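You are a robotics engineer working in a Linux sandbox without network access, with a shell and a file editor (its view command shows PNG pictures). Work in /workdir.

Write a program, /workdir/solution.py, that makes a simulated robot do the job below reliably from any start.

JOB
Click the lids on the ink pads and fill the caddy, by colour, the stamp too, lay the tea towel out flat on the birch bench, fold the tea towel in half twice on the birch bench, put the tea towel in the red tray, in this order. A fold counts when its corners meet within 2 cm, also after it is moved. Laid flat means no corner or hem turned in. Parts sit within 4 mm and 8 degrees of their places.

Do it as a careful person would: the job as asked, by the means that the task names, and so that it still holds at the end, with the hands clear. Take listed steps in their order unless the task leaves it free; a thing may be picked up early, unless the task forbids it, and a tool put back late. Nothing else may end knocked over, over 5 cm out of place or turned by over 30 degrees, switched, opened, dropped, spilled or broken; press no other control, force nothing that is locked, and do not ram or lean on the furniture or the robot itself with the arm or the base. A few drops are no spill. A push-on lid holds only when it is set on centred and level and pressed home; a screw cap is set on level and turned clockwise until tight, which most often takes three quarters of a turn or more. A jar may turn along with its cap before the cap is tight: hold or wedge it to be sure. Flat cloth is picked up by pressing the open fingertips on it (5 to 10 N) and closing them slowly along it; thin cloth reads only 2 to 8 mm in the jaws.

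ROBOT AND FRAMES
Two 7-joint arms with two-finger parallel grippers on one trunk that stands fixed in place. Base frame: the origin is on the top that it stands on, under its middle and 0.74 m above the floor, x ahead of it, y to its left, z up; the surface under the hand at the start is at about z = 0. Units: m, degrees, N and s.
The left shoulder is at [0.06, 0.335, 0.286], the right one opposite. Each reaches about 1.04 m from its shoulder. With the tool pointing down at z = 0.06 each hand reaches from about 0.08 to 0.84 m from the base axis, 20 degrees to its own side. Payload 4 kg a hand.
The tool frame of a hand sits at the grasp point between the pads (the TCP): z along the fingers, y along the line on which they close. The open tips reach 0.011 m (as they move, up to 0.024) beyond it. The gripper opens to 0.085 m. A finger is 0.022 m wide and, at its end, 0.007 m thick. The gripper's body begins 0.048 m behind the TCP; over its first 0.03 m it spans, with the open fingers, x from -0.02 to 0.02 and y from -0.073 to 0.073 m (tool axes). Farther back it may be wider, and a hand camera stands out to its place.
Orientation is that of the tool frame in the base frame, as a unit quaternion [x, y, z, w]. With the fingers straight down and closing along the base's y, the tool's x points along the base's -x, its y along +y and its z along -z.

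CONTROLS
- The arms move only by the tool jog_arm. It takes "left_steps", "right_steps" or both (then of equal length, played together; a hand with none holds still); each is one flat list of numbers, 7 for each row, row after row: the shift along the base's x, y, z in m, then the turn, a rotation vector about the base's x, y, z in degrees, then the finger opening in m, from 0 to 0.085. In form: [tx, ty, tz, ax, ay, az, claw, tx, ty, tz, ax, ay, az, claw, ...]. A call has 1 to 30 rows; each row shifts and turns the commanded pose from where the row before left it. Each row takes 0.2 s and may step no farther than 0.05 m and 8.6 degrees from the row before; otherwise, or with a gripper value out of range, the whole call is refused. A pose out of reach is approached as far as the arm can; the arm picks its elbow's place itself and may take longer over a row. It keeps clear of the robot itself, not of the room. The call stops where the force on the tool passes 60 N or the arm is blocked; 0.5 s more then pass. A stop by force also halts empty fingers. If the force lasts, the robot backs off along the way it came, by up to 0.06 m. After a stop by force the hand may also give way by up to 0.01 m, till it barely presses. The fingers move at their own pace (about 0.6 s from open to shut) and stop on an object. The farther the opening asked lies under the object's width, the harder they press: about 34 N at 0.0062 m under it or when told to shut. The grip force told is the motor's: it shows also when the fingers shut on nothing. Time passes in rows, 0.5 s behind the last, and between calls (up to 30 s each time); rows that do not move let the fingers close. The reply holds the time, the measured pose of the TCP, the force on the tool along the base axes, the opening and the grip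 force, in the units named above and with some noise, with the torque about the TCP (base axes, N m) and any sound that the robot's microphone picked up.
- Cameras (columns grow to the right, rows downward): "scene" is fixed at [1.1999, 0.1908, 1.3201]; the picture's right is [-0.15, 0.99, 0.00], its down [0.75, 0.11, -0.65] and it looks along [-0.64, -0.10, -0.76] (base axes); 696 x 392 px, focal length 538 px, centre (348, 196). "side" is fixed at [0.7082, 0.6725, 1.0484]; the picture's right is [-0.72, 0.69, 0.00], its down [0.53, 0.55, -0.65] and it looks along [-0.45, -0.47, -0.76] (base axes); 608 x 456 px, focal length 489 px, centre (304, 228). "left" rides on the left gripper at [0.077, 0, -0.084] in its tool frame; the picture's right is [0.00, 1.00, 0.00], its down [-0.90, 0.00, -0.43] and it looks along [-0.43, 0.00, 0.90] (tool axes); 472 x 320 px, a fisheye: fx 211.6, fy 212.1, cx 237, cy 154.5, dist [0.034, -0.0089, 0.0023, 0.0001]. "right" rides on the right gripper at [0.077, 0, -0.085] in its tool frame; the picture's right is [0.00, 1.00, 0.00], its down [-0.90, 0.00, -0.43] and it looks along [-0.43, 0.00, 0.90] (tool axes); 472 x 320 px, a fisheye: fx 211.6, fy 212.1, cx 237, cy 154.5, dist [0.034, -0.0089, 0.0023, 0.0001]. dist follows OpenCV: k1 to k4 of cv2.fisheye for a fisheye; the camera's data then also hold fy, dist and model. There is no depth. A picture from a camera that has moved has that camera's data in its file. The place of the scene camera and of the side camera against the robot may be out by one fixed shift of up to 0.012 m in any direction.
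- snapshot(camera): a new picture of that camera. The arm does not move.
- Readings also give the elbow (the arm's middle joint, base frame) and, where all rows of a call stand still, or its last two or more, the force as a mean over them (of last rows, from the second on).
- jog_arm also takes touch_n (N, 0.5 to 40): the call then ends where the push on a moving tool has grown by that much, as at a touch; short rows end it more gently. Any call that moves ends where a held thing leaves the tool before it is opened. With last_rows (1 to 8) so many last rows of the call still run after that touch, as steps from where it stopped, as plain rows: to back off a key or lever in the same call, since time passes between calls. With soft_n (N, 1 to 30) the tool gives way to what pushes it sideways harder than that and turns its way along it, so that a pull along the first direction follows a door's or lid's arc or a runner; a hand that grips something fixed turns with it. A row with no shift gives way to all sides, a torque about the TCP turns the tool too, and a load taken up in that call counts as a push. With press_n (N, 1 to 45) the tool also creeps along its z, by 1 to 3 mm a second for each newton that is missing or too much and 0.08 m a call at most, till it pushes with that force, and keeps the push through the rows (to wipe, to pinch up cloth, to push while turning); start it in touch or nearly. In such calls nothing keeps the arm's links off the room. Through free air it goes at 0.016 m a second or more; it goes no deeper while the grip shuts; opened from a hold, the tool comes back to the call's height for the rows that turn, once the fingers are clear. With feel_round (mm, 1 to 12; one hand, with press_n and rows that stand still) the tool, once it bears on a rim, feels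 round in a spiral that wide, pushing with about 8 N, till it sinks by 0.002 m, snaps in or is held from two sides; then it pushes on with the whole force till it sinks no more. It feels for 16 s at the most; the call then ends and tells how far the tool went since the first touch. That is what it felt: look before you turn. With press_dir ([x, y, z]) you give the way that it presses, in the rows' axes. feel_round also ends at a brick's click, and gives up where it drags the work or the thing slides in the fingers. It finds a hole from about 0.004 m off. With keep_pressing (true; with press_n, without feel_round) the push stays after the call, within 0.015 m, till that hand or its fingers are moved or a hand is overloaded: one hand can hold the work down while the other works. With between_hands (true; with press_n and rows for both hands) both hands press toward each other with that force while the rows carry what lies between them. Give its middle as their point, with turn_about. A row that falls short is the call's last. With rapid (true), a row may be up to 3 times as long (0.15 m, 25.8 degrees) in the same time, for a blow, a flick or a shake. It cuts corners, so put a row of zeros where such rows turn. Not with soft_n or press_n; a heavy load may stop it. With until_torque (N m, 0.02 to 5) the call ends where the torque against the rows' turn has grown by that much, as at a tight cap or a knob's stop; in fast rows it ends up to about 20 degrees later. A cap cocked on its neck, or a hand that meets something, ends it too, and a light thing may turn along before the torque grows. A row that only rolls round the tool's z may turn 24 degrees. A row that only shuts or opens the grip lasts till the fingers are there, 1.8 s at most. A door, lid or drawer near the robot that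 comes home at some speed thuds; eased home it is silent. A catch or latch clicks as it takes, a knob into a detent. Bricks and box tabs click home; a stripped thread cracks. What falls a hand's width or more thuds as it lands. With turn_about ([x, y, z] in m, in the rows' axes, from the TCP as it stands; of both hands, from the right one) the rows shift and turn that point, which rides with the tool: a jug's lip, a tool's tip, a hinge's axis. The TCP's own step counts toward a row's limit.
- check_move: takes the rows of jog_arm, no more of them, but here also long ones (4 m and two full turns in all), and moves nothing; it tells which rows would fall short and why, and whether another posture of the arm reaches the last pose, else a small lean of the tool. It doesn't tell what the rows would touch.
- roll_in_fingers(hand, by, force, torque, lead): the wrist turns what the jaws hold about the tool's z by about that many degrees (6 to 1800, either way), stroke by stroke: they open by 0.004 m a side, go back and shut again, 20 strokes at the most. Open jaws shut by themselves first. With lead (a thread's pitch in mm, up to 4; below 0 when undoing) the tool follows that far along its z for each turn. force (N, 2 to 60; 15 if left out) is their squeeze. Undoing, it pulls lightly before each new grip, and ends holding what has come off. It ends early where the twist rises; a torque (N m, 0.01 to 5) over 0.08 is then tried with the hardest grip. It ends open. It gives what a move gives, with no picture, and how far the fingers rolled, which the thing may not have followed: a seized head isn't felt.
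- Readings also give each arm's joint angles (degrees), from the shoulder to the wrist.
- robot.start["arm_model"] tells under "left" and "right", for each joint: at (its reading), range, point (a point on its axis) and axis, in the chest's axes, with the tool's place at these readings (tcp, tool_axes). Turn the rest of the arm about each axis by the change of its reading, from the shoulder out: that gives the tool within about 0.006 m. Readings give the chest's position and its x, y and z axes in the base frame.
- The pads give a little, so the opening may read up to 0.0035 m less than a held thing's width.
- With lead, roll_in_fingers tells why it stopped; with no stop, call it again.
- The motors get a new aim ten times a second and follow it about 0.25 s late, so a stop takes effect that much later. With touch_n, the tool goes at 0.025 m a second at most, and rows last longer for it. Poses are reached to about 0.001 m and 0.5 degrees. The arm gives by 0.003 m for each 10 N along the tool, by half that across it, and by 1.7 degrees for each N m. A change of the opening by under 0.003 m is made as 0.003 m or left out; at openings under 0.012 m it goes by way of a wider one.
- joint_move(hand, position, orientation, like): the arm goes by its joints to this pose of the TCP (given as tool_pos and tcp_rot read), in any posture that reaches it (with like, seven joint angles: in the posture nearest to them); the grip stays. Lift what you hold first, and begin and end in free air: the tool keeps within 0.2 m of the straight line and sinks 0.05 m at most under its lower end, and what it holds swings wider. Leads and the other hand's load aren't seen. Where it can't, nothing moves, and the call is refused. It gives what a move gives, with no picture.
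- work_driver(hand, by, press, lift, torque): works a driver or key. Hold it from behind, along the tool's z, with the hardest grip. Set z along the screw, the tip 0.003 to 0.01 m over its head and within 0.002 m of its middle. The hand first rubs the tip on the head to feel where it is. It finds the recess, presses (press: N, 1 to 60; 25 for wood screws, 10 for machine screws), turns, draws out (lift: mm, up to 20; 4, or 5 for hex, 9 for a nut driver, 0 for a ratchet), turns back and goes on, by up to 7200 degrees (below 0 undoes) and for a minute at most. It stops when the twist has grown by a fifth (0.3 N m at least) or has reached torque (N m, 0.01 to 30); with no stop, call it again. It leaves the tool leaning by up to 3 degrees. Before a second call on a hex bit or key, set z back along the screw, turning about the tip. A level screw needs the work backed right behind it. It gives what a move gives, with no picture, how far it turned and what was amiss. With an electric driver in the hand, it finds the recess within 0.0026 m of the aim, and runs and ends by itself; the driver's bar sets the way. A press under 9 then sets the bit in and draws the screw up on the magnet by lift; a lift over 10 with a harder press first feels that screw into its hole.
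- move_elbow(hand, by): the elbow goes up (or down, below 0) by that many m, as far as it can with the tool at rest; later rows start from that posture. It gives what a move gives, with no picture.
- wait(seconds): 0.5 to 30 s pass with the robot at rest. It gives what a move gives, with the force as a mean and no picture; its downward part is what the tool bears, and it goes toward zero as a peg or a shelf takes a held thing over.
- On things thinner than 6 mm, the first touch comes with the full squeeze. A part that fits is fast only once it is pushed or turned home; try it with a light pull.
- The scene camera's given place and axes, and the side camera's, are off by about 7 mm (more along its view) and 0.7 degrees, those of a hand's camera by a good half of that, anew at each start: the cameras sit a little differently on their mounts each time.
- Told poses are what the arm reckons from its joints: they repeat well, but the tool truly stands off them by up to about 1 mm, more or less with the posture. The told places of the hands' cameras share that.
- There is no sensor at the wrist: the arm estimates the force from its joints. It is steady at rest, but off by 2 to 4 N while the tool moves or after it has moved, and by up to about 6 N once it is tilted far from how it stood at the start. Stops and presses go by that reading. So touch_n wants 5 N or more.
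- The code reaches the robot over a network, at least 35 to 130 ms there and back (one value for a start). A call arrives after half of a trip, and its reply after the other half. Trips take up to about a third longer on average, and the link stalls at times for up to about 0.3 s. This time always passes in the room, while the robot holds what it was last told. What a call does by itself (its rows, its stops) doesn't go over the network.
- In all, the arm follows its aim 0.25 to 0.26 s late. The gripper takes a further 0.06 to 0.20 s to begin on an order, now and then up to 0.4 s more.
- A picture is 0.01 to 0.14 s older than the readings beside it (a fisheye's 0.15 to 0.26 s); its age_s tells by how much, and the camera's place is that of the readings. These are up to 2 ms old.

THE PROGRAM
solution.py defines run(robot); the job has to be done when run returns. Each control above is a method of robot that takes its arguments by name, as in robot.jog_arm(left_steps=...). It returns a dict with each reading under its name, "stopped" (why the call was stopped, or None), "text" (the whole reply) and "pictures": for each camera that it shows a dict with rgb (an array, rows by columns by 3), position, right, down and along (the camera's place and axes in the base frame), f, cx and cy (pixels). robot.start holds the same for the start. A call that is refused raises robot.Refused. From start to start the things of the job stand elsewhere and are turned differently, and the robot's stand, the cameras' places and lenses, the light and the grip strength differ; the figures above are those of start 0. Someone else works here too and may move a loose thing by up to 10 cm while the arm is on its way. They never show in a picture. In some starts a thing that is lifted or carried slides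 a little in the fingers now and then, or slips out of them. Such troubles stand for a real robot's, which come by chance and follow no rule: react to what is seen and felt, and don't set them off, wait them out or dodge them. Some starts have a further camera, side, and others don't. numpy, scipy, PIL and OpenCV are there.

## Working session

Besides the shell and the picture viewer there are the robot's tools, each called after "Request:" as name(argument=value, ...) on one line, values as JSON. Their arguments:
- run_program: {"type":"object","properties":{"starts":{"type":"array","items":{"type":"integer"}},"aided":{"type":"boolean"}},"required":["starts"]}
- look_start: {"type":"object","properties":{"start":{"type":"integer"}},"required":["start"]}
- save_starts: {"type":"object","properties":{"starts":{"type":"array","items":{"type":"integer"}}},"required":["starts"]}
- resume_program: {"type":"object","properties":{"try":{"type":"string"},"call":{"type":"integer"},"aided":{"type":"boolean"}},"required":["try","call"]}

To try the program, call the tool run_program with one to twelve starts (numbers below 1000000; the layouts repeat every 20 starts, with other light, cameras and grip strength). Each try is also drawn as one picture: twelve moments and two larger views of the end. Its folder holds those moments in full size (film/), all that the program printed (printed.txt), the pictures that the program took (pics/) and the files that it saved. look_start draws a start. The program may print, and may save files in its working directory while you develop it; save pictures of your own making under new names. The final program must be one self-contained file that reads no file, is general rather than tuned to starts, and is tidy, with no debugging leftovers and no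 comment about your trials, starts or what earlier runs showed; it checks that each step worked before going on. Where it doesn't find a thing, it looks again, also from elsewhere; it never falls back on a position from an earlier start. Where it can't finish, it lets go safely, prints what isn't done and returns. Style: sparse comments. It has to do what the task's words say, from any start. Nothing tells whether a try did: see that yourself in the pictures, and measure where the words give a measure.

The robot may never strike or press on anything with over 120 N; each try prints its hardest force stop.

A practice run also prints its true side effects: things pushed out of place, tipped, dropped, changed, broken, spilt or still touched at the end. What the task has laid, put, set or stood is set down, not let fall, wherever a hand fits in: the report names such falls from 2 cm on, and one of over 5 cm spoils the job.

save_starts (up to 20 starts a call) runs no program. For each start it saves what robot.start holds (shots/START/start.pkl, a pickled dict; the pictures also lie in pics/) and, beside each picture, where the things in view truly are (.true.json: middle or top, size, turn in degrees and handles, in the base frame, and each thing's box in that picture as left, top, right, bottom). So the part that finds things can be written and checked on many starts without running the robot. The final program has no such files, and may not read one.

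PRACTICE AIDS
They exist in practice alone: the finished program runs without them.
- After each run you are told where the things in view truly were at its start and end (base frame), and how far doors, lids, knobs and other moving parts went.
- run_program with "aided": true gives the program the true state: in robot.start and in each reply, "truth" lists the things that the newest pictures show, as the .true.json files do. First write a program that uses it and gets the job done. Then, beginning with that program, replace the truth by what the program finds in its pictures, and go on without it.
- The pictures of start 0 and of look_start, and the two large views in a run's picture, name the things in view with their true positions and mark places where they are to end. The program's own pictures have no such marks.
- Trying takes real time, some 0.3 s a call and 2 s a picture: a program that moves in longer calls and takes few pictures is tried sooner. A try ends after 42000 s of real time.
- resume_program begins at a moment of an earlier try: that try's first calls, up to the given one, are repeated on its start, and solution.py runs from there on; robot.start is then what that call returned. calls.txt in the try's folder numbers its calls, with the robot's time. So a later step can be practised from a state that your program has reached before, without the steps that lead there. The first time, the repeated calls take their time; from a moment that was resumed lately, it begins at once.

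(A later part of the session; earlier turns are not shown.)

```bash
cd /workdir && cat src/b_sight.py src/c_bench.py
```

```text
# ---------------------------------------------------------------- seeing the round parts

COLOURS = ("red", "green", "blue", "orange")
BOARD_TOP = 0.006
CADDY_TOP = 0.02
WELL_DEPTH = 0.008
SHAPES = {  # radius and height of each ring, mm
    "pad": [(18, 0), (18, 19.5), (14.5, 20), (14.5, 25.5), (11.5, 28.5)],
    "lid": [(18.1, 0), (18.3, 12.5), (16, 13.8), (9, 15.2), (2, 16)],
    "capped": [(18, 0), (18.3, 32.5), (16, 33.8), (9, 35.2), (2, 36)],
    "stamp": [(18, 0), (18, 13), (8, 16), (8, 28), (12.1, 36), (12.1, 46), (8, 50)],
    "well": [(19.1, 0)],
}


def chroma(rgb, blur=0.8):
    """Log ratios red/green and green/blue."""
    return -np.diff(np.log(cv2.GaussianBlur(rgb, (0, 0), blur) + 4.0), axis=-1)


def sample(image, pixels):
    pixels = np.float32(pixels)
    return cv2.remap(np.float32(image), pixels[..., 0], pixels[..., 1], cv2.INTER_LINEAR)


def disc(radius):
    return cv2.getStructuringElement(cv2.MORPH_ELLIPSE, (2 * radius + 1,) * 2)


def opened(mask, radius):
    return cv2.morphologyEx(np.uint8(mask), cv2.MORPH_OPEN, disc(radius)) > 0


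def closed(mask, radius):
    return cv2.morphologyEx(np.uint8(mask), cv2.MORPH_CLOSE, disc(radius)) > 0


def grown(mask, radius):
    return cv2.dilate(np.uint8(mask), disc(radius)) > 0


def outlines(mask):
    return [c[:, 0] for c in cv2.findContours(np.uint8(mask), cv2.RETR_EXTERNAL, cv2.CHAIN_APPROX_NONE)[0]]


def wood_tone(view):
    """The commonest chroma on the bench in front of the robot."""
    spots = np.dstack(np.meshgrid(np.arange(0.15, 0.5, 0.004), np.arange(-0.5, 0.5, 0.004), 0.0))
    pixels = view.project(spots)
    tones = sample(chroma(view.rgb, 1.5), pixels)[sample(view.clear, pixels) > 0.99]
    seeds = tones[::len(tones) // 200 + 1]
    near = np.linalg.norm(tones - seeds[:, None], axis=-1) < 0.045
    return np.median(tones[near[np.argmax(near.sum(1))]], axis=0)


def paints(rgb, wood):
    a, b = np.moveaxis(chroma(rgb) - wood, -1, 0)
    red = (a > 0.2) & (b < 0.25 * a - 0.22)
    orange = ~red & ((a > 0.19 + 0.42 * np.maximum(b, 0)) | (a > 0.1) & (b > 0.2 + 0.8 * a))
    return {"red": red, "orange": orange,
            "green": (a < -0.42) & (b > -0.15),
            "blue": (a < -0.22) & (b < -0.45),
            "plain": ~red & ~orange & (a - 0.45 * b > 0.04),
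            "tray": (a > 0.1) & (a - b > 0.33) & (b < 0.1),
            "board": (a < -0.185) & (a > -0.4) & (b < -0.03) & (b > -0.33)}


class Part:
    """A turned thing; its pose is the middle of its foot and its tilt vector in radians."""

    def __init__(self, kind, colour, foot, tilt=(0.0, 0.0)):
        self.kind, self.colour = kind, colour
        self.pose = np.r_[foot, tilt].astype(float)
        self.rings = np.array(SHAPES[kind], float) / 1000
        self.height = self.rings[-1, 1]
        self.sunk = 0.0
        self.score = 0.0

    @property
    def foot(self):
        return self.pose[:3]

    @property
    def xy(self):
        return self.pose[:2]

    @property
    def tilt(self):
        return np.degrees(at(self.pose[3:], 0.0))

    @property
    def middle(self):
        return self.place(UP * self.height / 2)

    def place(self, points):
        return self.foot + points @ cv2.Rodrigues(at(self.pose[3:], 0.0))[0].T

    def silhouette(self, view):
        """Own points that lie on the outline in this view, and their normals in the picture."""
        spokes = np.c_[heading(np.arange(0, 360, 10)).T, np.zeros(36)]
        points = np.concatenate([spokes * r + UP * z for r, z in self.rings if z >= self.sunk])
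        eye = turned(-self.tilt).apply(view.pos - self.foot)
        levels = np.union1d(self.rings[:, 1], np.arange(0, self.height, 0.002))
        along = (levels - eye[2]) / (points[:, 2:] - eye[2])
        crossing = np.linalg.norm(eye[:2] + along[..., None] * (points[:, None, :2] - eye[:2]), axis=-1)
        points = points[np.all(crossing > np.interp(levels, *self.rings.T[::-1]) - 1e-4, axis=1)]
        pixels = view.project(self.place(points))
        tangent = view.project(self.place(points + 0.01 * np.cross(UP, points))) - pixels
        normals = tangent[:, ::-1] * [-1, 1]
        return points, normals / np.maximum(np.linalg.norm(normals, axis=1, keepdims=True), 1e-9)


def edges_along(view, pixels, normals, span, shade=0.1):
    """Where the colour outside has half given way along the normals; which are found, and which in view."""
    steps = np.arange(span + 2, -span - 2.1, -0.5)
    spots = pixels[:, None] + normals[:, None] * steps[:, None]
    beside = normals[:, None, ::-1] * [-1, 1]
    colours = np.mean([sample(view.rgb, spots + k * beside) for k in (-1, 0, 1)], axis=0)
    colours = np.log(ndimage.gaussian_filter1d(colours, 1.0, axis=1, mode="nearest") + 10)
    change = colours - colours[:, :3].mean(1, keepdims=True)
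    change -= (1 - shade) * change.mean(-1, keepdims=True)
    change = np.linalg.norm(change, axis=-1)
    level = 0.5 * np.minimum(change.max(1), 0.6)
    first = np.maximum(np.argmax(change > level[:, None], axis=1), 1)
    inner, outer = (change[np.arange(len(first)), first - k] for k in (0, 1))
    offset = steps[first] + 0.5 * (inner - level) / np.maximum(inner - outer, 1e-6)
    visible = np.all(sample(view.clear, spots) > 0.99, axis=1)
    return offset, visible & (level > 0.03) & (np.abs(offset) < span), visible


def solve(misfit, start, scale):
    """A few robust Gauss-Newton steps."""
    x = np.array(start, float)
    for _ in range(3):
        r = misfit(x)
        slope = np.array([misfit(x + d) - r for d in np.eye(len(x)) * 1e-6]).T / 1e-6
        step, weight = 0 * x, np.ones(len(r))
        for _ in range(8):
            step = np.linalg.solve(slope.T * weight @ slope + np.eye(len(x)), -slope.T * weight @ r)
            weight = 1 / (1 + ((r + slope @ step) / scale) ** 2)
        x += step
    return x, misfit(x)


def fit(views, parts, free, spans=(5, 3, 2), mount=None):
    """Pull the parts' outlines onto the edges in the views; with a mount, correct that too."""
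    for span in spans:
        marks, visible, poses = [], np.zeros(len(parts)), [p.pose.copy() for p in parts]
        for (i, part), view in itertools.product(enumerate(parts), views):
            points, normals = part.silhouette(view)
            pixels = view.project(part.place(points))
            shade = 1.0 if part.kind == "well" else 0.4 if part.sunk else 0.1
            offset, good, seen = edges_along(view, pixels, normals, span, shade)
            marks.append((i, view, points[good], normals[good], (pixels + normals * offset[:, None])[good]))
            visible[i] += seen.sum()

        def misfit(x):
            for k, part in enumerate(parts):
                part.pose[:free] = x[k * free:(k + 1) * free]
            for view in views if mount is not None else ():
                view.remount(x[-6:])
            gaps = [np.sum((v.project(parts[k].place(p)) - q) * n, 1) for k, v, p, n, q in marks]
            return np.concatenate(gaps + [(p.pose - q) * [200, 200, 200, 4, 4] for p, q in zip(parts, poses)])

        start = np.concatenate([p.pose[:free] for p in parts] + ([] if mount is None else [mount]))
        x, rest = solve(misfit, start, 0.25 * span)
        mount = None if mount is None else x[-6:]
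    owner = np.concatenate([np.full(len(m[2]), m[0]) for m in marks])
    for i, part in enumerate(parts):
        part.score = float(np.sum(np.exp(-(rest[:len(owner)][owner == i] / 0.9) ** 2)) / max(visible[i], 20))
    return mount


def blobs(view, wood, colours):
    """Colour and middle pixel of each patch about as large as an ink pad."""
    found, masks = [], paints(view.rgb, wood)
    for colour in colours:
        for line in outlines(closed(opened(masks[colour], 1), 1)):
            hull = cv2.moments(cv2.convexHull(line))
            if hull["m00"] < 40 or not view.clear[line[:, 1], line[:, 0]].all() or line[:, 1].min() == 0:
                continue
            middle = np.array([hull["m10"], hull["m01"]]) / hull["m00"]
            radius = 0.018 * view.f[0] / norm(view.on_plane(middle, 0.017) - view.pos)
            if 0.4 < hull["m00"] / (np.pi * radius ** 2) < 2.6 and cv2.contourArea(line) > 0.5 * hull["m00"]:
                found.append((colour, middle))
    return found


def sightings(views, wood, colours, centre, apart):
    """Patches near the centre, grouped across the views: colour, place, [(view, pixel)]."""
    groups = []
    for view in views:
        for colour, pixel in blobs(view, wood, colours):
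            spot = view.on_plane(pixel, 0.03 if colour == "plain" else 0.017)
            if norm(spot[:2] - centre) > 0.36:
                continue
            near = [g for g in groups if g[0] == colour and norm(g[1] - spot) < apart and g[2][-1][0] is not view]
            if near:
                near[0][2].append((view, pixel))
            else:
                groups.append((colour, spot, [(view, pixel)]))
    return groups


def rough_mount(views, wood, centre):
    groups = [g for g in sightings(views, wood, COLOURS, centre, 0.025) if len(g[2]) > 2]
    if len(groups) < 4:
        raise Trouble("too few ink pads in view to check the camera")

    def misfit(x):
        for view in views:
            view.remount(x[-6:])
        gaps = [view.project(x[3 * k:3 * k + 3]) - pixel for k, g in enumerate(groups) for view, pixel in g[2]]
        return np.r_[np.ravel(gaps), x[-6:] * 100]

    return solve(misfit, np.r_[np.ravel([g[1] for g in groups]), np.zeros(6)], 1.0)[0][-6:]


def resting_poses(board, xy):
    """The foot heights and tilts that a part can have there: on the board, beside it or on its edge."""
    depth, across = float(board.depth(xy)), board.axes[np.argmin(board.margins(xy))]
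    outward = across * np.sign((xy - board.centre) @ across)
    leaning = (0.005, np.radians(16.0) * np.cross(UP, at(outward, 0.0))[:2])
    return [(BOARD_TOP, (0, 0))] * (depth > -0.008) + [(0.0, (0, 0))] * (depth < -0.012) + [leaning] * (-0.026 < depth < 0.008)


def find_parts(views, wood, board, wells=None):
    """Pads, lids and the stamp, and the wells that are empty."""
    found = []
    for well in wells or ():
        empty = Part("well", well.colour, well.foot)
        full = Part("stamp" if well.colour == "plain" else "capped", well.colour, well.foot - UP * WELL_DEPTH)
        full.sunk = WELL_DEPTH
        fit(views, [empty, full], 2, (3,))
        found.append(max(empty, full, key=lambda p: p.score))
        found[-1].score += 0.15
    for colour, spot, seen in sightings(views, wood, COLOURS + ("plain",), board.centre, 0.018):
        view, pixel = min(seen, key=lambda s: s[0].rays(s[1])[2])
        for kind in ["stamp"] if colour == "plain" else ["pad", "lid", "capped"] + ["well"] * (wells is None):
            half = SHAPES[kind][-1][1] / 2000
            poses = [(CADDY_TOP, (0, 0))] if kind == "well" else resting_poses(board, view.on_plane(pixel, half + 0.005)[:2])
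            for (z, tilt), free in [(p, 2) for p in poses] + [(poses[0], 5)] * (kind != "well"):
                part = Part(kind, colour, np.zeros(3), tilt)
                part.pose[:3] = at(view.on_plane(pixel, z + half) - part.middle, z)
                fit(views, [part], 2, (5,))
                fit(views, [part], free, (4, 3, 2)[free == 2:])
                part.score -= 0.2 * (free == 5)
                if norm(part.xy - spot[:2]) < 0.03 and -0.004 < part.foot[2] < 0.035:
                    found.append(part)
    parts = []
    for part in sorted(found, key=lambda p: -p.score):
        if part.score > 0.42 and all(norm(part.middle[:2] - p.middle[:2]) > 0.025 for p in parts):
            parts.append(part)
    return parts


# ---------------------------------------------------------------- the bench

TRAY_RIM = 0.035
QUADRANTS = np.array([[1, 1], [1, -1], [-1, -1], [-1, 1]])  # far left, far right, near right, near left


class Plan:
    """A top view at one height; rows run along x, columns along y."""

    def __init__(self, view, centre, half, z=0.0, step=0.002):
        self.origin, self.step = np.subtract(centre, half), step
        self.xy = self.origin + step * np.dstack(np.indices(np.int32(np.broadcast_to(half, 2) * 2 / step)))
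        pixels = view.project(np.dstack([self.xy, np.full(self.xy.shape[:2], z)]))
        self.rgb = sample(view.rgb, pixels)
        self.clear = sample(view.clear, pixels) > 0.99

    def largest(self, mask, least):
        """The outline of the largest patch, if it has that area."""
        line = max(outlines(mask), key=cv2.contourArea, default=None)
        if line is not None and cv2.contourArea(line) * self.step ** 2 > least:
            return self.origin + self.step * line[:, ::-1]
        return None


class Box:
    """The smallest rectangle round some points; its first axis is the one nearer to x."""

    def __init__(self, points):
        angle = wrap(cv2.minAreaRect(np.float32(points * 1000))[2], 90.0)
        self.axes = np.array([heading(angle), heading(angle + 90)])
        own = points @ self.axes.T
        self.half = np.ptp(own, axis=0) / 2
        self.centre = (own.min(0) + self.half) @ self.axes

    def margins(self, xy):
        return self.half - np.abs((xy - self.centre) @ self.axes.T)

    def depth(self, xy):
        """How far inside; negative outside."""
        return self.margins(xy).min(-1)

    def corners(self, margin=0.0):
        return self.centre + QUADRANTS * (self.half + margin) @ self.axes


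class Bench:
    """Where the large things stand, and how the wood looks to each camera."""

    def __init__(self, arms):
        self.arms = arms
        self.board = self.caddy = self.tray = self.edge = None
        for x, y, z in ((0.33, 0.22, 0.42), (0.3, 0.38, 0.48), (0.38, 0.3, 0.34)):
            arms.go({h: [(np.array([x, SIDE[h] * y, z]), down(SIDE[h] * 10))] for h in HANDS})
            views = {h: arms.look(h) for h in HANDS}
            self.wood = {h: wood_tone(views[h]) for h in HANDS}
            for h in HANDS:
                self.see_board(h, views[h])
                self.see_tray(OTHER[h], views[OTHER[h]])
                self.see_edge(h, views[h])
            if self.board and self.tray and self.edge:
                break

    def see_board(self, hand, view):
        plan = Plan(view, (0.34, 0.0), (0.21, 0.65), BOARD_TOP)
        mask = opened(paints(plan.rgb, self.wood[hand])["board"] & plan.clear, 1)
        mask = opened(ndimage.binary_fill_holes(mask) & closed(mask, 11), 5)
        line = plan.largest(grown(mask, 1), 0.015)
        if line is not None:
            self.board = Box(line)

    def see_tray(self, hand, view):
        plan = Plan(view, (0.36, 0.0), (0.3, 0.7), TRAY_RIM)
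        line = plan.largest(opened(paints(plan.rgb, self.wood[hand])["tray"] & plan.clear, 3), 0.05)
        if line is not None:
            self.tray = Box(line)
        return line is not None

    def see_edge(self, hand, view):
        plan = Plan(view, (0.55, 0.0), (0.2, 0.2))
        a, b = np.moveaxis(chroma(plan.rgb) - self.wood[hand], -1, 0)
        wood = (np.abs(a) < 0.08) & (np.abs(b) < 0.09) & plan.clear
        share = wood.sum(1) / np.maximum(plan.clear.sum(1), 20)
        ends = np.flatnonzero((share[:-1] > 0.4) & (share[1:] <= 0.4))
        if len(ends):
            self.edge = plan.xy[ends[-1], 0, 0]

    def sharpen_edge(self, views):
        places = []
        for view in views:
            plan = Plan(view, (self.edge, view.pos[1]), (0.02, 0.25), step=0.0005)
            fall = -np.diff(plan.rgb[:, plan.clear.all(0)] @ [1.0, 0.0, -0.5], axis=0)
            if fall.shape[1] > 300:
                fall = np.median(ndimage.gaussian_filter1d(fall, 4, axis=0), axis=1)
                places.append(plan.xy[np.argmax(fall), 0, 0])
        self.edge = np.mean(places or [self.edge])

    def obstacles(self):
        """The corners and the height of each."""
        things = [(self.board, 0.004, BOARD_TOP), (self.caddy, 0.044, 0.04), (self.tray, 0.006, TRAY_RIM)]
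        return [(box.corners(margin), top) for box, margin, top in things if box]

    def lane(self):
        """The least and the greatest y of the bare stretch in the middle."""
        sides = [corners[:, 1] for corners, _ in self.obstacles()]
        return (max([y.max() for y in sides if y.mean() < 0], default=-0.3),
                min([y.min() for y in sides if y.mean() > 0], default=0.3))

    def park(self, hand):
        self.arms.go({hand: [(np.array([0.36, SIDE[hand] * 0.56, 0.28]), down(SIDE[hand] * 90))]})
```

```bash
cd /workdir && cat src/d_ink.py src/e_cloth.py
```

```text
# ---------------------------------------------------------------- lids, pads and stamp

LID_SEAT = 0.02             # a lid's rim above the foot of its pad
CARRY_HEIGHT = 0.064        # of the lowest point, clear of the stamp
GRIPS = {"lid": (0.037, 0.0025), "pad": (0.036, 0.007), "capped": (0.037, 0.013), "stamp": (0.025, 0.025)}


class InkJob:
    def __init__(self, arms, bench):
        if bench.board is None:
            raise Trouble("the ink board is not in sight")
        self.arms, self.bench = arms, bench
        self.hand = "left" if bench.board.centre[1] > 0 else "right"
        self.parts, self.wells, self.filled = [], [], set()
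        self.surveys = 0
        self.held = None

    # Looking

    def pictures(self, hand, stations):
        """stations: the camera ahead of and inward of the board's middle, its height, yaw and lean."""
        views = []
        self.arms.claw[hand] = OPEN
        for ahead, inward, height, yaw, lean in stations:
            xy = self.bench.board.centre + [ahead, -SIDE[self.hand] * inward]
            self.arms.go({hand: [lens_pose(xy, height, down(SIDE[hand] * yaw, lean))]}, settle=1)
            views.append(self.arms.look(hand))
        return views

    def calibrate(self):
        """Find how each hand camera sits on its mount, from several views of the parts."""
        tours = {OTHER[self.hand]: [(-0.065, 0.1, 0.3, 0, 10), (-0.015, 0.04, 0.23, 90, 30),
                                    (0.065, 0.09, 0.24, 180, 5), (0.005, 0.12, 0.19, 225, -10)],
                 self.hand: [(-0.055, 0.1, 0.24, 90, -5), (0.075, 0.0, 0.25, 190, -5),
                             (0.035, -0.04, 0.21, 45, 20), (-0.055, 0.0, 0.34, 20, 10)]}
        for hand, stations in tours.items():
            self.bench.park(OTHER[hand])
            views, wood = self.pictures(hand, stations), self.bench.wood[hand]
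            mount = rough_mount(views, wood, self.bench.board.centre)
            self.bench.see_board(hand, max(views, key=lambda v: v.pos[2]))
            found = find_parts(views, wood, self.bench.board)
            level = [p for p in found if p.kind != "well" and self.bench.board.depth(p.xy) > 0.007]
            level += self.wells_among(found)
            for part in level:
                part.pose[2:] = CADDY_TOP if part.kind == "well" else BOARD_TOP, 0, 0
            self.arms.mount[hand] = fit(views, level, 2, (3, 2), mount) if len(level) > 4 else mount
        self.wells = self.wells_among(found)

    def wells_among(self, parts):
        wells = [p for p in parts if p.kind == "well" and self.bench.board.margins(p.xy).max() > 0
                 and self.bench.board.depth(p.xy) > -0.13 and abs(p.foot[2] - CADDY_TOP) < 0.012]
        return list({w.colour: w for w in reversed(wells)}.values())

    def find_wells(self):
        middle = np.mean([w.xy for w in self.wells] or [self.bench.board.centre], axis=0)
        ahead, inward = (middle - self.bench.board.centre) * [1, -SIDE[self.hand]]
        for height in (0.24, 0.28, 0.21):
            views = self.pictures(self.hand, [(ahead + 0.04, inward + s, height, 25, 25) for s in (-0.04, 0.04)])
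            wells = self.wells_among(find_parts(views, self.bench.wood[self.hand], self.bench.board))
            if len(wells) < len(COLOURS):
                continue
            plan = Plan(views[0], np.mean([w.xy for w in wells], axis=0), 0.1, CADDY_TOP, 0.001)
            radius = np.hypot(*(np.indices((51, 51)) - 25))
            outer, inner = np.abs(radius - 21.5) < 1.5, np.abs(radius - 16.5) < 1.5
            rims = cv2.filter2D(np.log(plan.rgb.mean(-1) + 10), -1, outer / outer.sum() - inner / inner.sum())
            rims[grown(~plan.clear, 25)] = 0
            apart = np.min([np.linalg.norm(plan.xy - w.xy, axis=-1) for w in wells], axis=0)
            rims[(apart < 0.045) | (Box(np.array([w.xy for w in wells])).depth(plan.xy) < -0.02)] = 0
            wells.append(Part("well", "plain", at(plan.xy.reshape(-1, 2)[np.argmax(rims)], CADDY_TOP)))
            for well in wells:
                well.pose[2] = CADDY_TOP
            fit(views, wells, 2)
            if wells[-1].score > 0.4:
                self.wells = wells
                self.bench.caddy = Box(np.array([w.xy for w in wells]))
                return
        raise Trouble("the caddy's five wells were not found")

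    def survey(self):
        """Find all loose parts anew, each time from somewhere a little else."""
        self.surveys += 1
        dx, dy = min(0.01 * self.surveys, 0.07) * heading(137.0 * self.surveys)
        views = self.pictures(self.hand, [(x + dx, y + dy, z, yaw, lean) for x, y, z, yaw, lean in (
            (-0.12, 0.0, 0.27, 25, 20), (-0.03, 0.09, 0.28, 80, 5), (0.08, -0.04, 0.28, 80, 15), (-0.02, -0.09, 0.26, 30, 0))])
        found = find_parts(views, self.bench.wood[self.hand], self.bench.board, self.wells)
        self.filled |= {p.colour for p in found if p.sunk}
        self.parts = [p for p in found if p.kind != "well"
                      and all(norm(p.xy - w.xy) > 0.015 for w in self.wells if w.colour in self.filled)]
        for colour in COLOURS:
            own = [p for p in self.parts if p.colour == colour]
            if colour in self.filled or sorted(p.kind for p in own) not in (["lid", "pad"], ["capped"]):
                for part in own[:3]:
                    self.inspect(part)
        self.filled -= {p.colour for p in self.parts if p.kind != "lid" and p.score > 0.55}

    def inspect(self, part):
        """Tell a doubtful part by its height, from two slanting views."""
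        ahead, inward = (part.xy - self.bench.board.centre) * [1, -SIDE[self.hand]]
        views = self.pictures(self.hand, [(ahead - 0.03, inward + s, 0.19, 0, 15) for s in (-0.13, 0.13)])
        found = find_parts(views, self.bench.wood[self.hand], self.bench.board, self.wells)
        self.parts.remove(part)
        self.parts += [p for p in found if p.colour == part.colour and norm(p.xy - part.xy) < 0.02
                       and p.kind != "well" and not p.sunk]

    def on_edge(self, part):
        return -0.021 < self.bench.board.depth(part.xy) < 0.007

    def the(self, kind, colour):
        return next((p for p in self.parts if (p.kind, p.colour) == (kind, colour)), None)

    def check(self, part, rotation):
        """Hover beside the part and take its place once more."""
        z = CARRY_HEIGHT + (TIP if self.held is None else -rotation.apply(self.held[1])[2])
        lens, sight = rotation.apply(LENS), rotation.apply([-0.25, 0.0, 1.0])
        aside = lens + sight * (part.foot[2] + part.height - z - lens[2]) / sight[2]
        self.arms.go({self.hand: [(at(part.xy - aside[:2], z), rotation)]}, settle=1)
        view, before = self.arms.look(self.hand), part.xy.copy()
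        fit([view], [part], 2, (7, 4, 2))
        top = view.project(part.place(np.array([[[x, y, part.height] for x in (-0.01, 0, 0.01) for y in (-0.01, 0, 0.01)]])))
        tinted = part.colour == "plain" or sample(paints(view.rgb, self.bench.wood[self.hand])[part.colour], top).mean() > 0.1
        if part.score < 0.3 or norm(part.xy - before) > 0.007 or not tinted:
            raise Trouble(f"the {part.colour} {part.kind} is not where it was")
        return view

    # Handling

    def room(self, xy, yaw, width, skip):
        """Free space round the open fingers."""
        frame = np.array([heading(yaw), heading(yaw + 90)])
        others = [(p.xy, 0.02) for p in self.parts if p not in skip]
        outside = all(norm(w.xy - xy) > 0.03 for w in self.wells)
        others += [(w.xy, 0.032 if outside else 0.02) for w in self.wells if norm(w.xy - xy) > 0.03]
        return min(norm(np.maximum(np.abs(frame @ (p - xy)) - [0.012, width / 2 + 0.018], 0)) - r for p, r in others)

    def best_turn(self, part, foot, lean, skip, along=None):
        """The handiest orientation with this lean for the part standing at foot, or None."""
        options = []
        for yaw in range(-180, 180, 10):
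            rotation = down(yaw, lean)
            if reachable(self.hand, *tip_pose(foot, foot[2] + 0.01, rotation)):
                cost = abs(wrap(yaw - SIDE[self.hand] * 30)) / 90 - 400 * min(self.room(foot[:2], yaw, GRIPS[part.kind][0], skip), 0.01)
                options.append((cost + (0 if along is None else 3 * abs(heading(yaw) @ along)), yaw))
        return down(min(options)[1], lean) if options else None

    def turns(self, part, foot, skip=()):
        board = self.bench.board
        along = board.axes[np.argmax(board.margins(part.xy))] if self.on_edge(part) else None
        for lean in (0, 10, 20, 28):
            take = self.best_turn(part, part.foot, lean, [part], along)
            give = self.best_turn(part, foot, lean, [part, *skip])
            if take is not None and give is not None:
                return take, give
        raise Trouble(f"the {part.colour} {part.kind} is out of reach")

    def pick(self, part, rotation):
        arms, hand = self.arms, self.hand
        width, height = GRIPS[part.kind]
        arms.claw[hand] = width + 0.016
        self.check(part, rotation)
        ground = BOARD_TOP if self.on_edge(part) else part.foot[2]
        foot = at(part.place(UP * (height + 0.005)), ground)
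        position, _ = tip_pose(foot, ground + height - 0.001 + 0.011 * norm(rotation.apply(UP)[:2]), rotation)
        arms.follow({hand: [(at(position, arms.aim[hand][0][2]), rotation), (position + UP * 0.025, None)]}, settle=1)
        if arms.move(hand, position, rotation, touch_n=9, speed=0.025)["stopped"] or norm(arms.pos(hand) - position) > 0.003:
            raise Trouble(f"the fingers did not get round the {part.colour} {part.kind}")
        arms.grip(hand, width - 0.009, hold=1)
        if abs(arms.gap(hand) - width + 0.001) > 0.004:
            arms.grip(hand, width + 0.016)
            raise Trouble(f"the {part.colour} {part.kind} is not in the fingers")
        offset = arms.rot(hand).inv().apply(foot - arms.pos(hand)) * [1, 0, 1]
        self.held = part, offset
        arms.shift(hand, UP * (CARRY_HEIGHT - ground), speed=0.15)
        self.still_held()

    def still_held(self):
        part = self.held[0]
        if self.arms.gap(self.hand) < GRIPS[part.kind][0] - 0.006:
            self.held = None
            raise Trouble(f"the {part.colour} {part.kind} slipped out of the fingers")

    def held_foot(self):
        return self.arms.pos(self.hand) + self.arms.rot(self.hand).apply(self.held[1])

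    def check_hold(self, view):
        self.still_held()
        part = Part(self.held[0].kind, self.held[0].colour, self.held_foot())
        fit([view], [part], 2, (9, 5, 3))
        if norm(part.foot - self.held_foot()) > (0.003 if part.score > 0.62 else 0.006):
            raise Trouble(f"the {part.colour} {part.kind} slid in the fingers")

    def lower(self, foot, rotation, slow):
        """Bring the held part down on foot, the last stretch by touch; tells how far above it stopped."""
        arms, hand = self.arms, self.hand
        position = foot - rotation.apply(self.held[1])
        arms.go({hand: [(at(position, arms.aim[hand][0][2]), rotation)]})
        arms.move(hand, position + UP * slow, rotation, speed=0.1, settle=1)
        self.still_held()
        arms.move(hand, position - UP * 0.0015, rotation, touch_n=7, speed=0.01)
        return self.held_foot()[2] - foot[2]

    def press(self, force, rows=4, **options):
        still = [np.r_[np.zeros(6), self.arms.claw[self.hand]]] * rows
        return self.arms.rows({self.hand: still}, press_n=force, press_dir=[0, 0, -1], **options)

    def rise(self):
        position = self.arms.aim[self.hand][0]
        self.arms.move(self.hand, at(position, max(position[2], CARRY_HEIGHT + TIP)), speed=0.15)

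    def let_go(self):
        arms, hand = self.arms, self.hand
        if arms.force(hand)[2] > 6:
            arms.shift(hand, UP * 0.0003 * (arms.force(hand)[2] - 3))
        arms.grip(hand, GRIPS[self.held[0].kind][0] + 0.012)
        self.held = None
        self.rise()

    def free_spot(self, part):
        board = self.bench.board
        spots = board.centre + np.dstack(np.meshgrid(*[np.arange(-0.3, 0.3, 0.005)] * 2)).reshape(-1, 2)
        depth = board.depth(spots)
        room = np.min([np.linalg.norm(spots - p.xy, axis=1) for p in self.parts if p is not part]
                      + [np.linalg.norm(spots - w.xy, axis=1) - 0.02 for w in self.wells], axis=0)
        merit = np.minimum(room, 0.065) - 0.05 * np.linalg.norm(spots - part.xy, axis=1) - 0.01 * (depth < 0)
        merit -= (depth > -0.035) & (depth < 0.022) | (depth < -0.05) | (spots[:, 0] > board.corners()[:, 0].max())
        merit -= np.linalg.norm(spots - SHOULDER[self.hand][:2], axis=1) < 0.28
        best = np.argmax(merit)
        return at(spots[best], BOARD_TOP * (depth[best] > 0))

    def set_level(self, part):
        spot = self.free_spot(part)
        take, give = self.turns(part, spot)
        self.pick(part, take)
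        self.lower(spot, give, 0.016)
        self.let_go()
        part.pose[:] = *spot, 0, 0

    def recover(self):
        if self.held is not None:
            part, spot = self.held[0], self.free_spot(self.held[0])
            lean = norm(yaw_and_tilt(self.arms.aim[self.hand][1])[1])
            try:
                self.arms.shift(self.hand, UP * max(0.0, CARRY_HEIGHT - self.held_foot()[2]))
                turn = self.best_turn(part, spot, lean, [part])
                self.lower(spot, self.arms.aim[self.hand][1] if turn is None else turn, 0.02)
                self.let_go()
            except Trouble:
                self.held = None
        self.rise()

    def cap(self, lid, pad):
        arms, hand = self.arms, self.hand
        take, give = self.turns(lid, pad.foot + UP * LID_SEAT, [pad])
        self.pick(lid, take)
        self.check_hold(self.check(pad, give))
        seat, snaps = pad.foot + UP * LID_SEAT, arms.snaps
        if self.lower(seat, give, 0.012) > 0.005:
            self.press(12, feel_round=4)
        if self.held_foot()[2] - seat[2] > 0.005:
            raise Trouble(f"the {lid.colour} lid did not go over its pad")
        if arms.snaps == snaps:
            self.press(20)
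        self.let_go()
        self.parts.remove(lid)
        for force in (30, 45):
            if arms.snaps == snaps:
                arms.claw[hand] = 0.008
                top = tip_pose(seat, seat[2] + lid.height + 0.004, give)
                arms.move(hand, top[0] + UP * 0.02, give)
                arms.move(hand, *top, speed=0.04)
                self.press(force, rows=8)
                self.rise()

    def stow(self, part, well):
        floor = well.foot - UP * WELL_DEPTH
        take, give = self.turns(part, floor)
        self.pick(part, take)
        self.check_hold(self.check(well, give))
        floor = well.foot - UP * WELL_DEPTH
        if self.lower(floor, give, WELL_DEPTH + 0.005) > 0.003:
            self.press(9, feel_round=4)
        if self.held_foot()[2] - floor[2] > 0.003:
            raise Trouble(f"the {part.colour} {part.kind} did not go into its well")
        self.let_go()
        self.parts.remove(part)
        self.filled.add(well.colour)

    # The job

    def next_steps(self):
        tilted = [(self.set_level, p) for p in self.parts if p is self.the(p.kind, p.colour)
                  and p.colour not in self.filled and (self.on_edge(p) or norm(p.tilt) > 8)]
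        pairs = [(self.the("lid", c), self.the("pad", c)) for c in COLOURS if c not in self.filled]
        lids = [(self.cap, lid, pad) for lid, pad in pairs if lid and pad]
        loose = [(self.the("stamp" if w.colour == "plain" else "capped", w.colour), w) for w in self.wells]
        return tilted or lids or [(self.stow, p, w) for p, w in loose if p and w.colour not in self.filled]

    def run(self):
        self.calibrate()
        self.find_wells()
        for _ in range(16):
            self.survey()
            if len(self.filled) == len(self.wells):
                return
            try:
                for step, *things in self.next_steps():
                    step(*things)
            except Trouble as trouble:
                print(f"Trying again: {trouble}.")
                self.recover()
        raise Trouble("wells still empty: " + ", ".join(w.colour for w in self.wells if w.colour not in self.filled))


# ---------------------------------------------------------------- seeing the towel

TOWEL = np.array([0.43, 0.335])


def across(v):
    return np.array([-v[1], v[0]])


def cloth_in(plan, wood, bare):
    """Light tints the wood gradually, while the cloth begins with a sharp step to a cooler colour."""
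    a, b = np.moveaxis(chroma(plan.rgb) - wood, -1, 0)
    warmth = cv2.medianBlur(np.float32(b + a / 2), 3)
    stars = opened((np.abs(a + 0.04) > 0.26) & bare, 2)
    plain = bare & ~grown(stars, 4)
    high, low = cv2.dilate(np.where(plain, warmth, -1), disc(5)), cv2.erode(np.where(plain, warmth, 1), disc(5))
    step, share = plain & (high - low > 0.11), (warmth - low) / np.maximum(high - low, 0.01)
    cool = opened(step & (share < 0.45) & (low < -0.08) | plain & (warmth < -0.19), 1) | stars
    warm = step & (share > 0.65) & (warmth > -0.13) | ~grown(cool, 30)
    relief = np.uint8(np.where(bare, np.clip(100 + 300 * warmth, 0, 170), 255))
    labels = cv2.watershed(np.dstack([relief] * 3), np.int32(np.select([~bare, cool, warm], [3, 1, 2])))
    return (labels == 1) | (labels < 0) & (share < 0.5) & bare


class Cloth:
    """The towel as it shows against the bare bench; views: hand -> View."""

    def __init__(self, bench, views, z=0.003, from_x=0.0):
        masks, ranges = [], []
        for hand, view in views.items():
            plan = Plan(view, (bench.edge - 0.26, 0.0), (0.27, 0.4), z, 0.0015)
            on_top = plan.xy[..., 0] < bench.edge - 0.007
            bare = np.uint8(plan.clear & on_top & (plan.xy[..., 0] > from_x))
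            for corners, top in bench.obstacles():
                hull = np.r_[corners, view.pos[:2] + (corners - view.pos[:2]) * (view.pos[2] - z) / (view.pos[2] - top)]
                cv2.fillConvexPoly(bare, cv2.convexHull(np.int32((hull - plan.origin)[:, ::-1] / plan.step)), 0)
            masks.append(cloth_in(plan, bench.wood[hand], bare > 0))
            ranges.append(np.linalg.norm(plan.xy - view.pos[:2], axis=-1) + (bare == 0))
        hidden = (np.min(ranges, axis=0) >= 1) & on_top
        mask = opened(closed(np.choose(np.argmin(ranges, axis=0), masks), 2), 1)
        self.line = plan.largest(mask, 0.002)
        if self.line is None:
            raise Trouble("the tea towel is not in sight")
        cells = np.int32(np.round((self.line - plan.origin) / plan.step))
        self.mask = cv2.fillPoly(np.zeros(mask.shape, np.uint8), [cells[:, ::-1]], 1) > 0
        self.hem = self.line[~grown(hidden, 2)[tuple(cells.T)]]
        self.points, self.cell = plan.xy[self.mask], plan.step ** 2
        self.area = len(self.points) * self.cell
        self.box = Box(self.line)

    def near(self, xy, radius):
        return self.points[np.linalg.norm(self.points - xy, axis=1) < radius]

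    def tip(self, outward):
        """The point farthest that way."""
        reach = self.line @ outward
        tip = self.line[reach > reach.max() - 0.003].mean(0)
        return tip + outward * (reach.max() - tip @ outward)

    def shows(self, xy):
        """Is this a true end of the cloth, rather than the end of the view?"""
        return bool(np.any(np.linalg.norm(self.hem - xy, axis=1) < 0.004))

    def corner(self, quadrant):
        """Where the hems beside that corner would meet, and how much cloth is missing there."""
        axes = self.box.axes * np.array(quadrant)[:, None]
        outward = unit(axes.sum(0))
        own = (self.hem - self.tip(outward)) @ axes.T
        lines = []
        for k in (0, 1):
            side = own[(own[:, k] > -0.11) & (own[:, k] < -0.02) & (own[:, 1 - k] > np.maximum(own[:, k], -0.04))]
            if len(side) < 12:
                raise Trouble("a corner of the tea towel is hidden")
            dx, dy, x, y = cv2.fitLine(np.float32(side * 1000), cv2.DIST_HUBER, 1.5, 0.01, 0.01).ravel()
            lines.append((-dy, dx, (dx * y - dy * x) / 1000))
        lines = np.array(lines)
        meeting = np.linalg.lstsq(lines[:, :2], lines[:, 2], rcond=None)[0] @ axes
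        missing = float(meeting @ outward)
        return self.tip(outward) + meeting * (missing > 0), missing

    def shape(self):
        """The lengths of the left, right, far and near sides, and what is missing at the worst corner."""
        corners, missing = zip(*map(self.corner, QUADRANTS))
        return np.array([norm(corners[i] - corners[k]) for i, k in ((0, 3), (1, 2), (0, 1), (3, 2))]), max(missing)

    def inside(self, edge, toward, depth):
        """The point so far in from the outline, on the line from edge to toward."""
        inward = unit(toward - edge)
        nearest = self.line[np.argmin(np.linalg.norm(self.line - edge, axis=1))]
        return edge + inward * ((nearest - edge) @ inward + depth)

    def straddle(self, tip, depth, inward=None):
        """A pinch across a tip with both fingers on the bench: its spot, the way into the cloth, its opening."""
        near = self.near(tip, 0.06) - tip
        inward = unit(near.mean(0)) if inward is None else inward
        along, aside = near @ inward, near @ across(inward)
        band = aside[along < along.min() + depth + 0.011]
        spot = tip + inward * (along.min() + depth) + across(inward) * (band.min() + band.max()) / 2
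        return spot, inward, float(np.clip(np.ptp(band) + 0.012, 0.045, OPEN))
```

```bash
cd /workdir && for f in exp/dbg.py exp/dbg_ink.py exp/dbg_towel.py exp/res.py exp/r_f1.py exp/r_t1.py exp/r_ink.py dev/l.sh dev/tl.sh; do echo "#### $f"; cat $f; done
```

```text
#### exp/dbg.py

import pickle as _pk, time as _tm
_T0=_tm.time()
def log(*x):
    with np.printoptions(precision=4,suppress=True,linewidth=200), open('log.txt','a') as f: print(*[round(float(v),4) if isinstance(v,(float,np.floating)) else v for v in x],file=f)
def brief(a,h,tag=''):
    log(tag,h,'t',a.now['clock'],'rt %.0f'%(_tm.time()-_T0),a.now[h+'_tool_pos'],'F',a.now[h+'_ft_force'],'gap',a.gap(h),a.now[h+'_grasp_force'],'j',a.now[h+'_joint angles'])
def truth(a,name):
    return [t for t in a.now.get('truth',[]) if t['name']==name]
_N=[0]; _C=[0]
def film(a,tag,cams=('scene',)):
    for c in cams:
        v=a.call('snapshot',camera=c)['pictures'][c]; _N[0]+=1
        cv2.imwrite('f%03d_%s.jpg'%(_N[0],tag),v['rgb'][...,::-1])
    t=truth(a,'tea towel')
    if t: log('  TOWEL',tag,'call',_C[0],(np.array(t[0]['own_corners'])*1000).round().astype(int).tolist(),t[0].get('lies_open'),t[0].get('top_z'),{k:v for k,v in t[0].items() if k not in('name','centre','corners','top_z','own_corners','lies_open')})
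    return np.array(t[0]['own_corners']) if t else None
_call=Arms.call
def _logged(self,name,**args):
    e0=name=='move_elbow' and (self.now[args['hand']+'_elbow'],self.now['clock']); r=_call(self,name,**args); _C[0]+=1
    if e0: log(' elbow',_C[0],args['hand'][0],round(args['by'],3),np.round(e0[0],2),np.round(r[args['hand']+'_elbow'],2),round(r['clock']-e0[1],1))
    if name!='snapshot':
        extra=[l[:170] for l in r['text'].split('\n') if not l.startswith(('left_','right_','chest','clock','taken','left joints allow','right joints allow')) and 'by as much as was asked' not in l]
        if extra: log('   !!',_C[0],r['clock'],name,extra)
    elif args['camera'] in HANDS:
        _pk.dump(dict(self.now,hand=args['camera'],mount=self.mount[args['camera']]),open('v%04d.pkl'%_C[0],'wb'))
    return r
Arms.call=_logged
_track=Arms._track
def _tr(self,hand,rows,lost):
    p=self.aim[hand][0]+np.sum(np.array(rows)[:,:3],0); _track(self,hand,rows,lost); m=self.pos(hand)-p
    if not lost and norm(m)>0.004: log('   miss',_C[0],hand,np.round(m*1000).tolist(),self.force(hand))
Arms._track=_tr
#### exp/dbg_ink.py

_print=print
def print(*x,**k): _print(*x,**k) if k else log('PRINT',*x)
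def _near(a,xy,names=('round ink pad','ink pad lid','star stamp')):
    return [(t['name'][-3:],(np.round((np.array(t['centre'])[:2]-xy[:2])*1000,1)).tolist(),t['foot_top_z'],t['tilt']) for t in a.now.get('truth',[]) if t['name'] in names and norm(np.array(t['centre'])[:2]-xy[:2])<0.02]
def _wrap(cls,name,after):
    f=getattr(cls,name)
    def g(self,*x,**k):
        r=None
        try: r=f(self,*x,**k); return r
        finally: after(self,r,*x)
    setattr(cls,name,g)
_fit=fit; _LAST=[]
def fit(views,parts,*x):
    r=_fit(views,parts,*x); _LAST.append(parts[0]); del _LAST[:-5]; return r
_wrap(InkJob,'calibrate',lambda s,r:log('mount',{h:np.round(m,4).tolist() for h,m in s.arms.mount.items()},'board',s.bench.board.centre,s.bench.board.half,'edge',s.bench.edge,'tray',s.bench.tray and (s.bench.tray.centre,s.bench.tray.half),s.bench.wood))
_wrap(InkJob,'find_wells',lambda s,r:log('wells',[(w.colour[0],np.round(w.xy*1000,1).tolist(),round(w.score,2)) for w in s.wells]))
_wrap(InkJob,'survey',lambda s,r:log('SURVEY',_C[0],s.arms.now['clock'],' '.join('%s.%s%s:%.2f'%(p.colour[0],p.kind,'*'*int(s.on_edge(p)),p.score) for p in s.parts),''.join(c[0] for c in s.filled)))
_wrap(InkJob,'inspect',lambda s,r,p:log('INSPECT',p.colour,p.kind,[(q.kind,round(q.score,2)) for q in s.parts if norm(q.xy-p.xy)<0.02]))
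_wrap(InkJob,'check',lambda s,r,p,rot:log(' check',p.colour,p.kind,'%.2f'%p.score,_near(s.arms,p.xy)))
_wrap(InkJob,'check_hold',lambda s,r,v:s.held and log('  hold %.2f'%_LAST[-1].score,np.round((_LAST[-1].xy-s.held_foot()[:2])*1000,1),_near(s.arms,s.held_foot())[:1]))
_wrap(InkJob,'lower',lambda s,r,f,*x:s.held and log('  lower',np.round((s.held_foot()-f)*1000,1),s.arms.force(s.hand),s.arms.gap(s.hand)))
_wrap(InkJob,'press',lambda s,r,f,*x:log('  press',f,s.held_foot() if s.held else s.arms.pos(s.hand),s.arms.force(s.hand)))
#### exp/dbg_towel.py

def towel(a,tag):
    t=truth(a,'tea towel')
    log(tag,'c',_C[0],'t',a.now['clock'],*([(np.array(t[0]['own_corners'])*1000).round().astype(int).tolist(),t[0].get('lies_open'),t[0].get('top_z')] if t else []))
_cloth_in=cloth_in; _PL=[]
def cloth_in(plan,*x):
    _PL.append(plan); return _cloth_in(plan,*x)
def _drawn(s,r,bench,views,*x):
    P=_PL[-len(views):]; del _PL[:]
    k=np.argmin([np.linalg.norm(p.xy-v.pos[:2],axis=-1)+~p.clear for p,v in zip(P,views.values())],0)
    im=np.ascontiguousarray(np.choose(k[...,None],[p.rgb for p in P]).astype(np.uint8)[...,::-1])
    if getattr(s,'mask',None) is not None: cv2.drawContours(im,cv2.findContours(np.uint8(s.mask),0,1)[0],-1,(255,0,255))
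    for t in truth(bench.arms,'tea towel'):
        for i,c in enumerate(t['own_corners']):
            u=tuple(int(q) for q in ((np.array(c[:2])-P[0].origin)/P[0].step)[::-1]); cv2.circle(im,u,3,(0,0,0)); cv2.putText(im,str(i),(u[0]+5,u[1]),0,0.5,(0,0,0))
    cv2.imwrite('f%04d_plan.jpg'%_C[0],im); towel(bench.arms,' see')
_wrap(Cloth,'__init__',_drawn)
def scene(a,tag):
    v=a.call('snapshot',camera='scene')['pictures']['scene']; cv2.imwrite('f%04d_%s.jpg'%(_C[0],tag),v['rgb'][-360:,80:613,::-1]); towel(a,' '+tag)
_wrap(TowelJob,'pinch',lambda s,r,g:log(' pinch c',_C[0],[(h[0],np.round(p*1000).tolist(),round(yaw_and_tilt(q)[0]),round(o*1000),s.arms.gap(h)) for h,(p,q,o) in g.items()]))
_wrap(TowelJob,'stretch',lambda s,r,m:(log(' stretch',r,[s.arms.gap(h) for h in HANDS],s.arms.force('left')),))
def wrist(a,tag,hands=HANDS):
    cv2.imwrite('f%04d_%s.jpg'%(_C[0]+1,tag),np.uint8(np.hstack([a.look(h).rgb[:,106:366,::-1] for h in hands])))
def report(c):
    try: log('SHAPE area %.3f'%(c.area/TOWEL.prod()),np.round(c.box.half*2000),[(np.round(p*1000).tolist(),round(m*1000)) for p,m in map(c.corner,QUADRANTS)])
    except Trouble as e: log('SHAPE',e)
    return c
_rel=TowelJob.release
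def _release(s,hands,*x):
    if len(hands)==2: log('   tips',[np.round(s.tips(h)*1000).tolist() for h in HANDS])
    _rel(s,hands,*x)
TowelJob.release=_release
def begin(robot):
    a=Arms(robot); b=Bench(a); i=InkJob(a,b); i.calibrate(); i.find_wells(); state(a,b); return a,b,TowelJob(a,b)
def state(a,b):
    log('STATE',repr(dict(mount={h:m.tolist() for h,m in a.mount.items()},wood={h:m.tolist() for h,m in b.wood.items()},edge=float(b.edge),**{k:getattr(b,k).corners().tolist() for k in('board','caddy','tray')})))
#### exp/res.py

def restore(robot,S):
    a=Arms(robot); b=Bench.__new__(Bench); b.arms=a
    a.mount={h:np.array(m) for h,m in S['mount'].items()}; b.wood={h:np.array(m) for h,m in S['wood'].items()}; b.edge=S['edge'] if S['edge']>0.5601 else 0.565
    for k in('board','caddy','tray'): setattr(b,k,Box(np.array(S[k])))
    t=TowelJob(a,b); t.holding={h for h in HANDS if a.claw[h]==0 and a.gap(h)>0.0007}
    log('STATE',repr(S)); _C[0]=CALL
    return a,b,t
#### exp/r_f1.py
def run(robot):
    a,b,t=restore(robot,STATE)
    try:
        c=Cloth(b,{h:a.look(h) for h in HANDS})
        if c.area>0.1: c=report(t.fold_once(c))
        if c.area>0.055: c=report(t.fold_again(c))
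        t.put_in_tray(c)
        a.go({'right':[t.aside('right')]}); a.go({'left':[lens_pose(b.tray.centre,0.28,down(150,20))]}); wrist(a,'end',['left']); towel(a,'end')
    except Trouble as e: log('TROUBLE',e); scene(a,'trouble')
#### exp/r_t1.py
def run(robot):
    a,b,t=begin(robot)
    try:
        c=report(t.spread()); c=report(t.fold_once(c)); c=report(t.fold_again(c)); t.put_in_tray(c)
        a.go({'right':[t.aside('right')]}); a.go({'left':[lens_pose(b.tray.centre,0.28,down(90,20))]}); wrist(a,'end',['left']); scene(a,'end')
    except Trouble as e: log('TROUBLE',e); scene(a,'trouble')
#### exp/r_ink.py
def run(robot):
    a=Arms(robot); b=Bench(a); InkJob(a,b).run(); b.park('right')
#### dev/l.sh
#!/bin/bash
# l.sh cols scale [skip]
cd /workdir; d=$(ls runs | sort -V | tail -1); date +%T; dev/tl.sh $d ${3:-xx}; python3 dev/mont.py tmp/a.png ${1:-3} ${2:-0.8} runs/$d/f*.jpg
#### dev/tl.sh
#!/bin/bash
# towel log of a run dir, without the see lines unless $2
cd /workdir; echo "== $1"; grep -vE "^(mount|wells|STATE|SURVEY| check|  hold|  lower|  press|   miss)" runs/$1/log.txt | grep -vE "^ ${2:-see} " | sed 's/, /,/g' | cut -c1-${3:-170}
```

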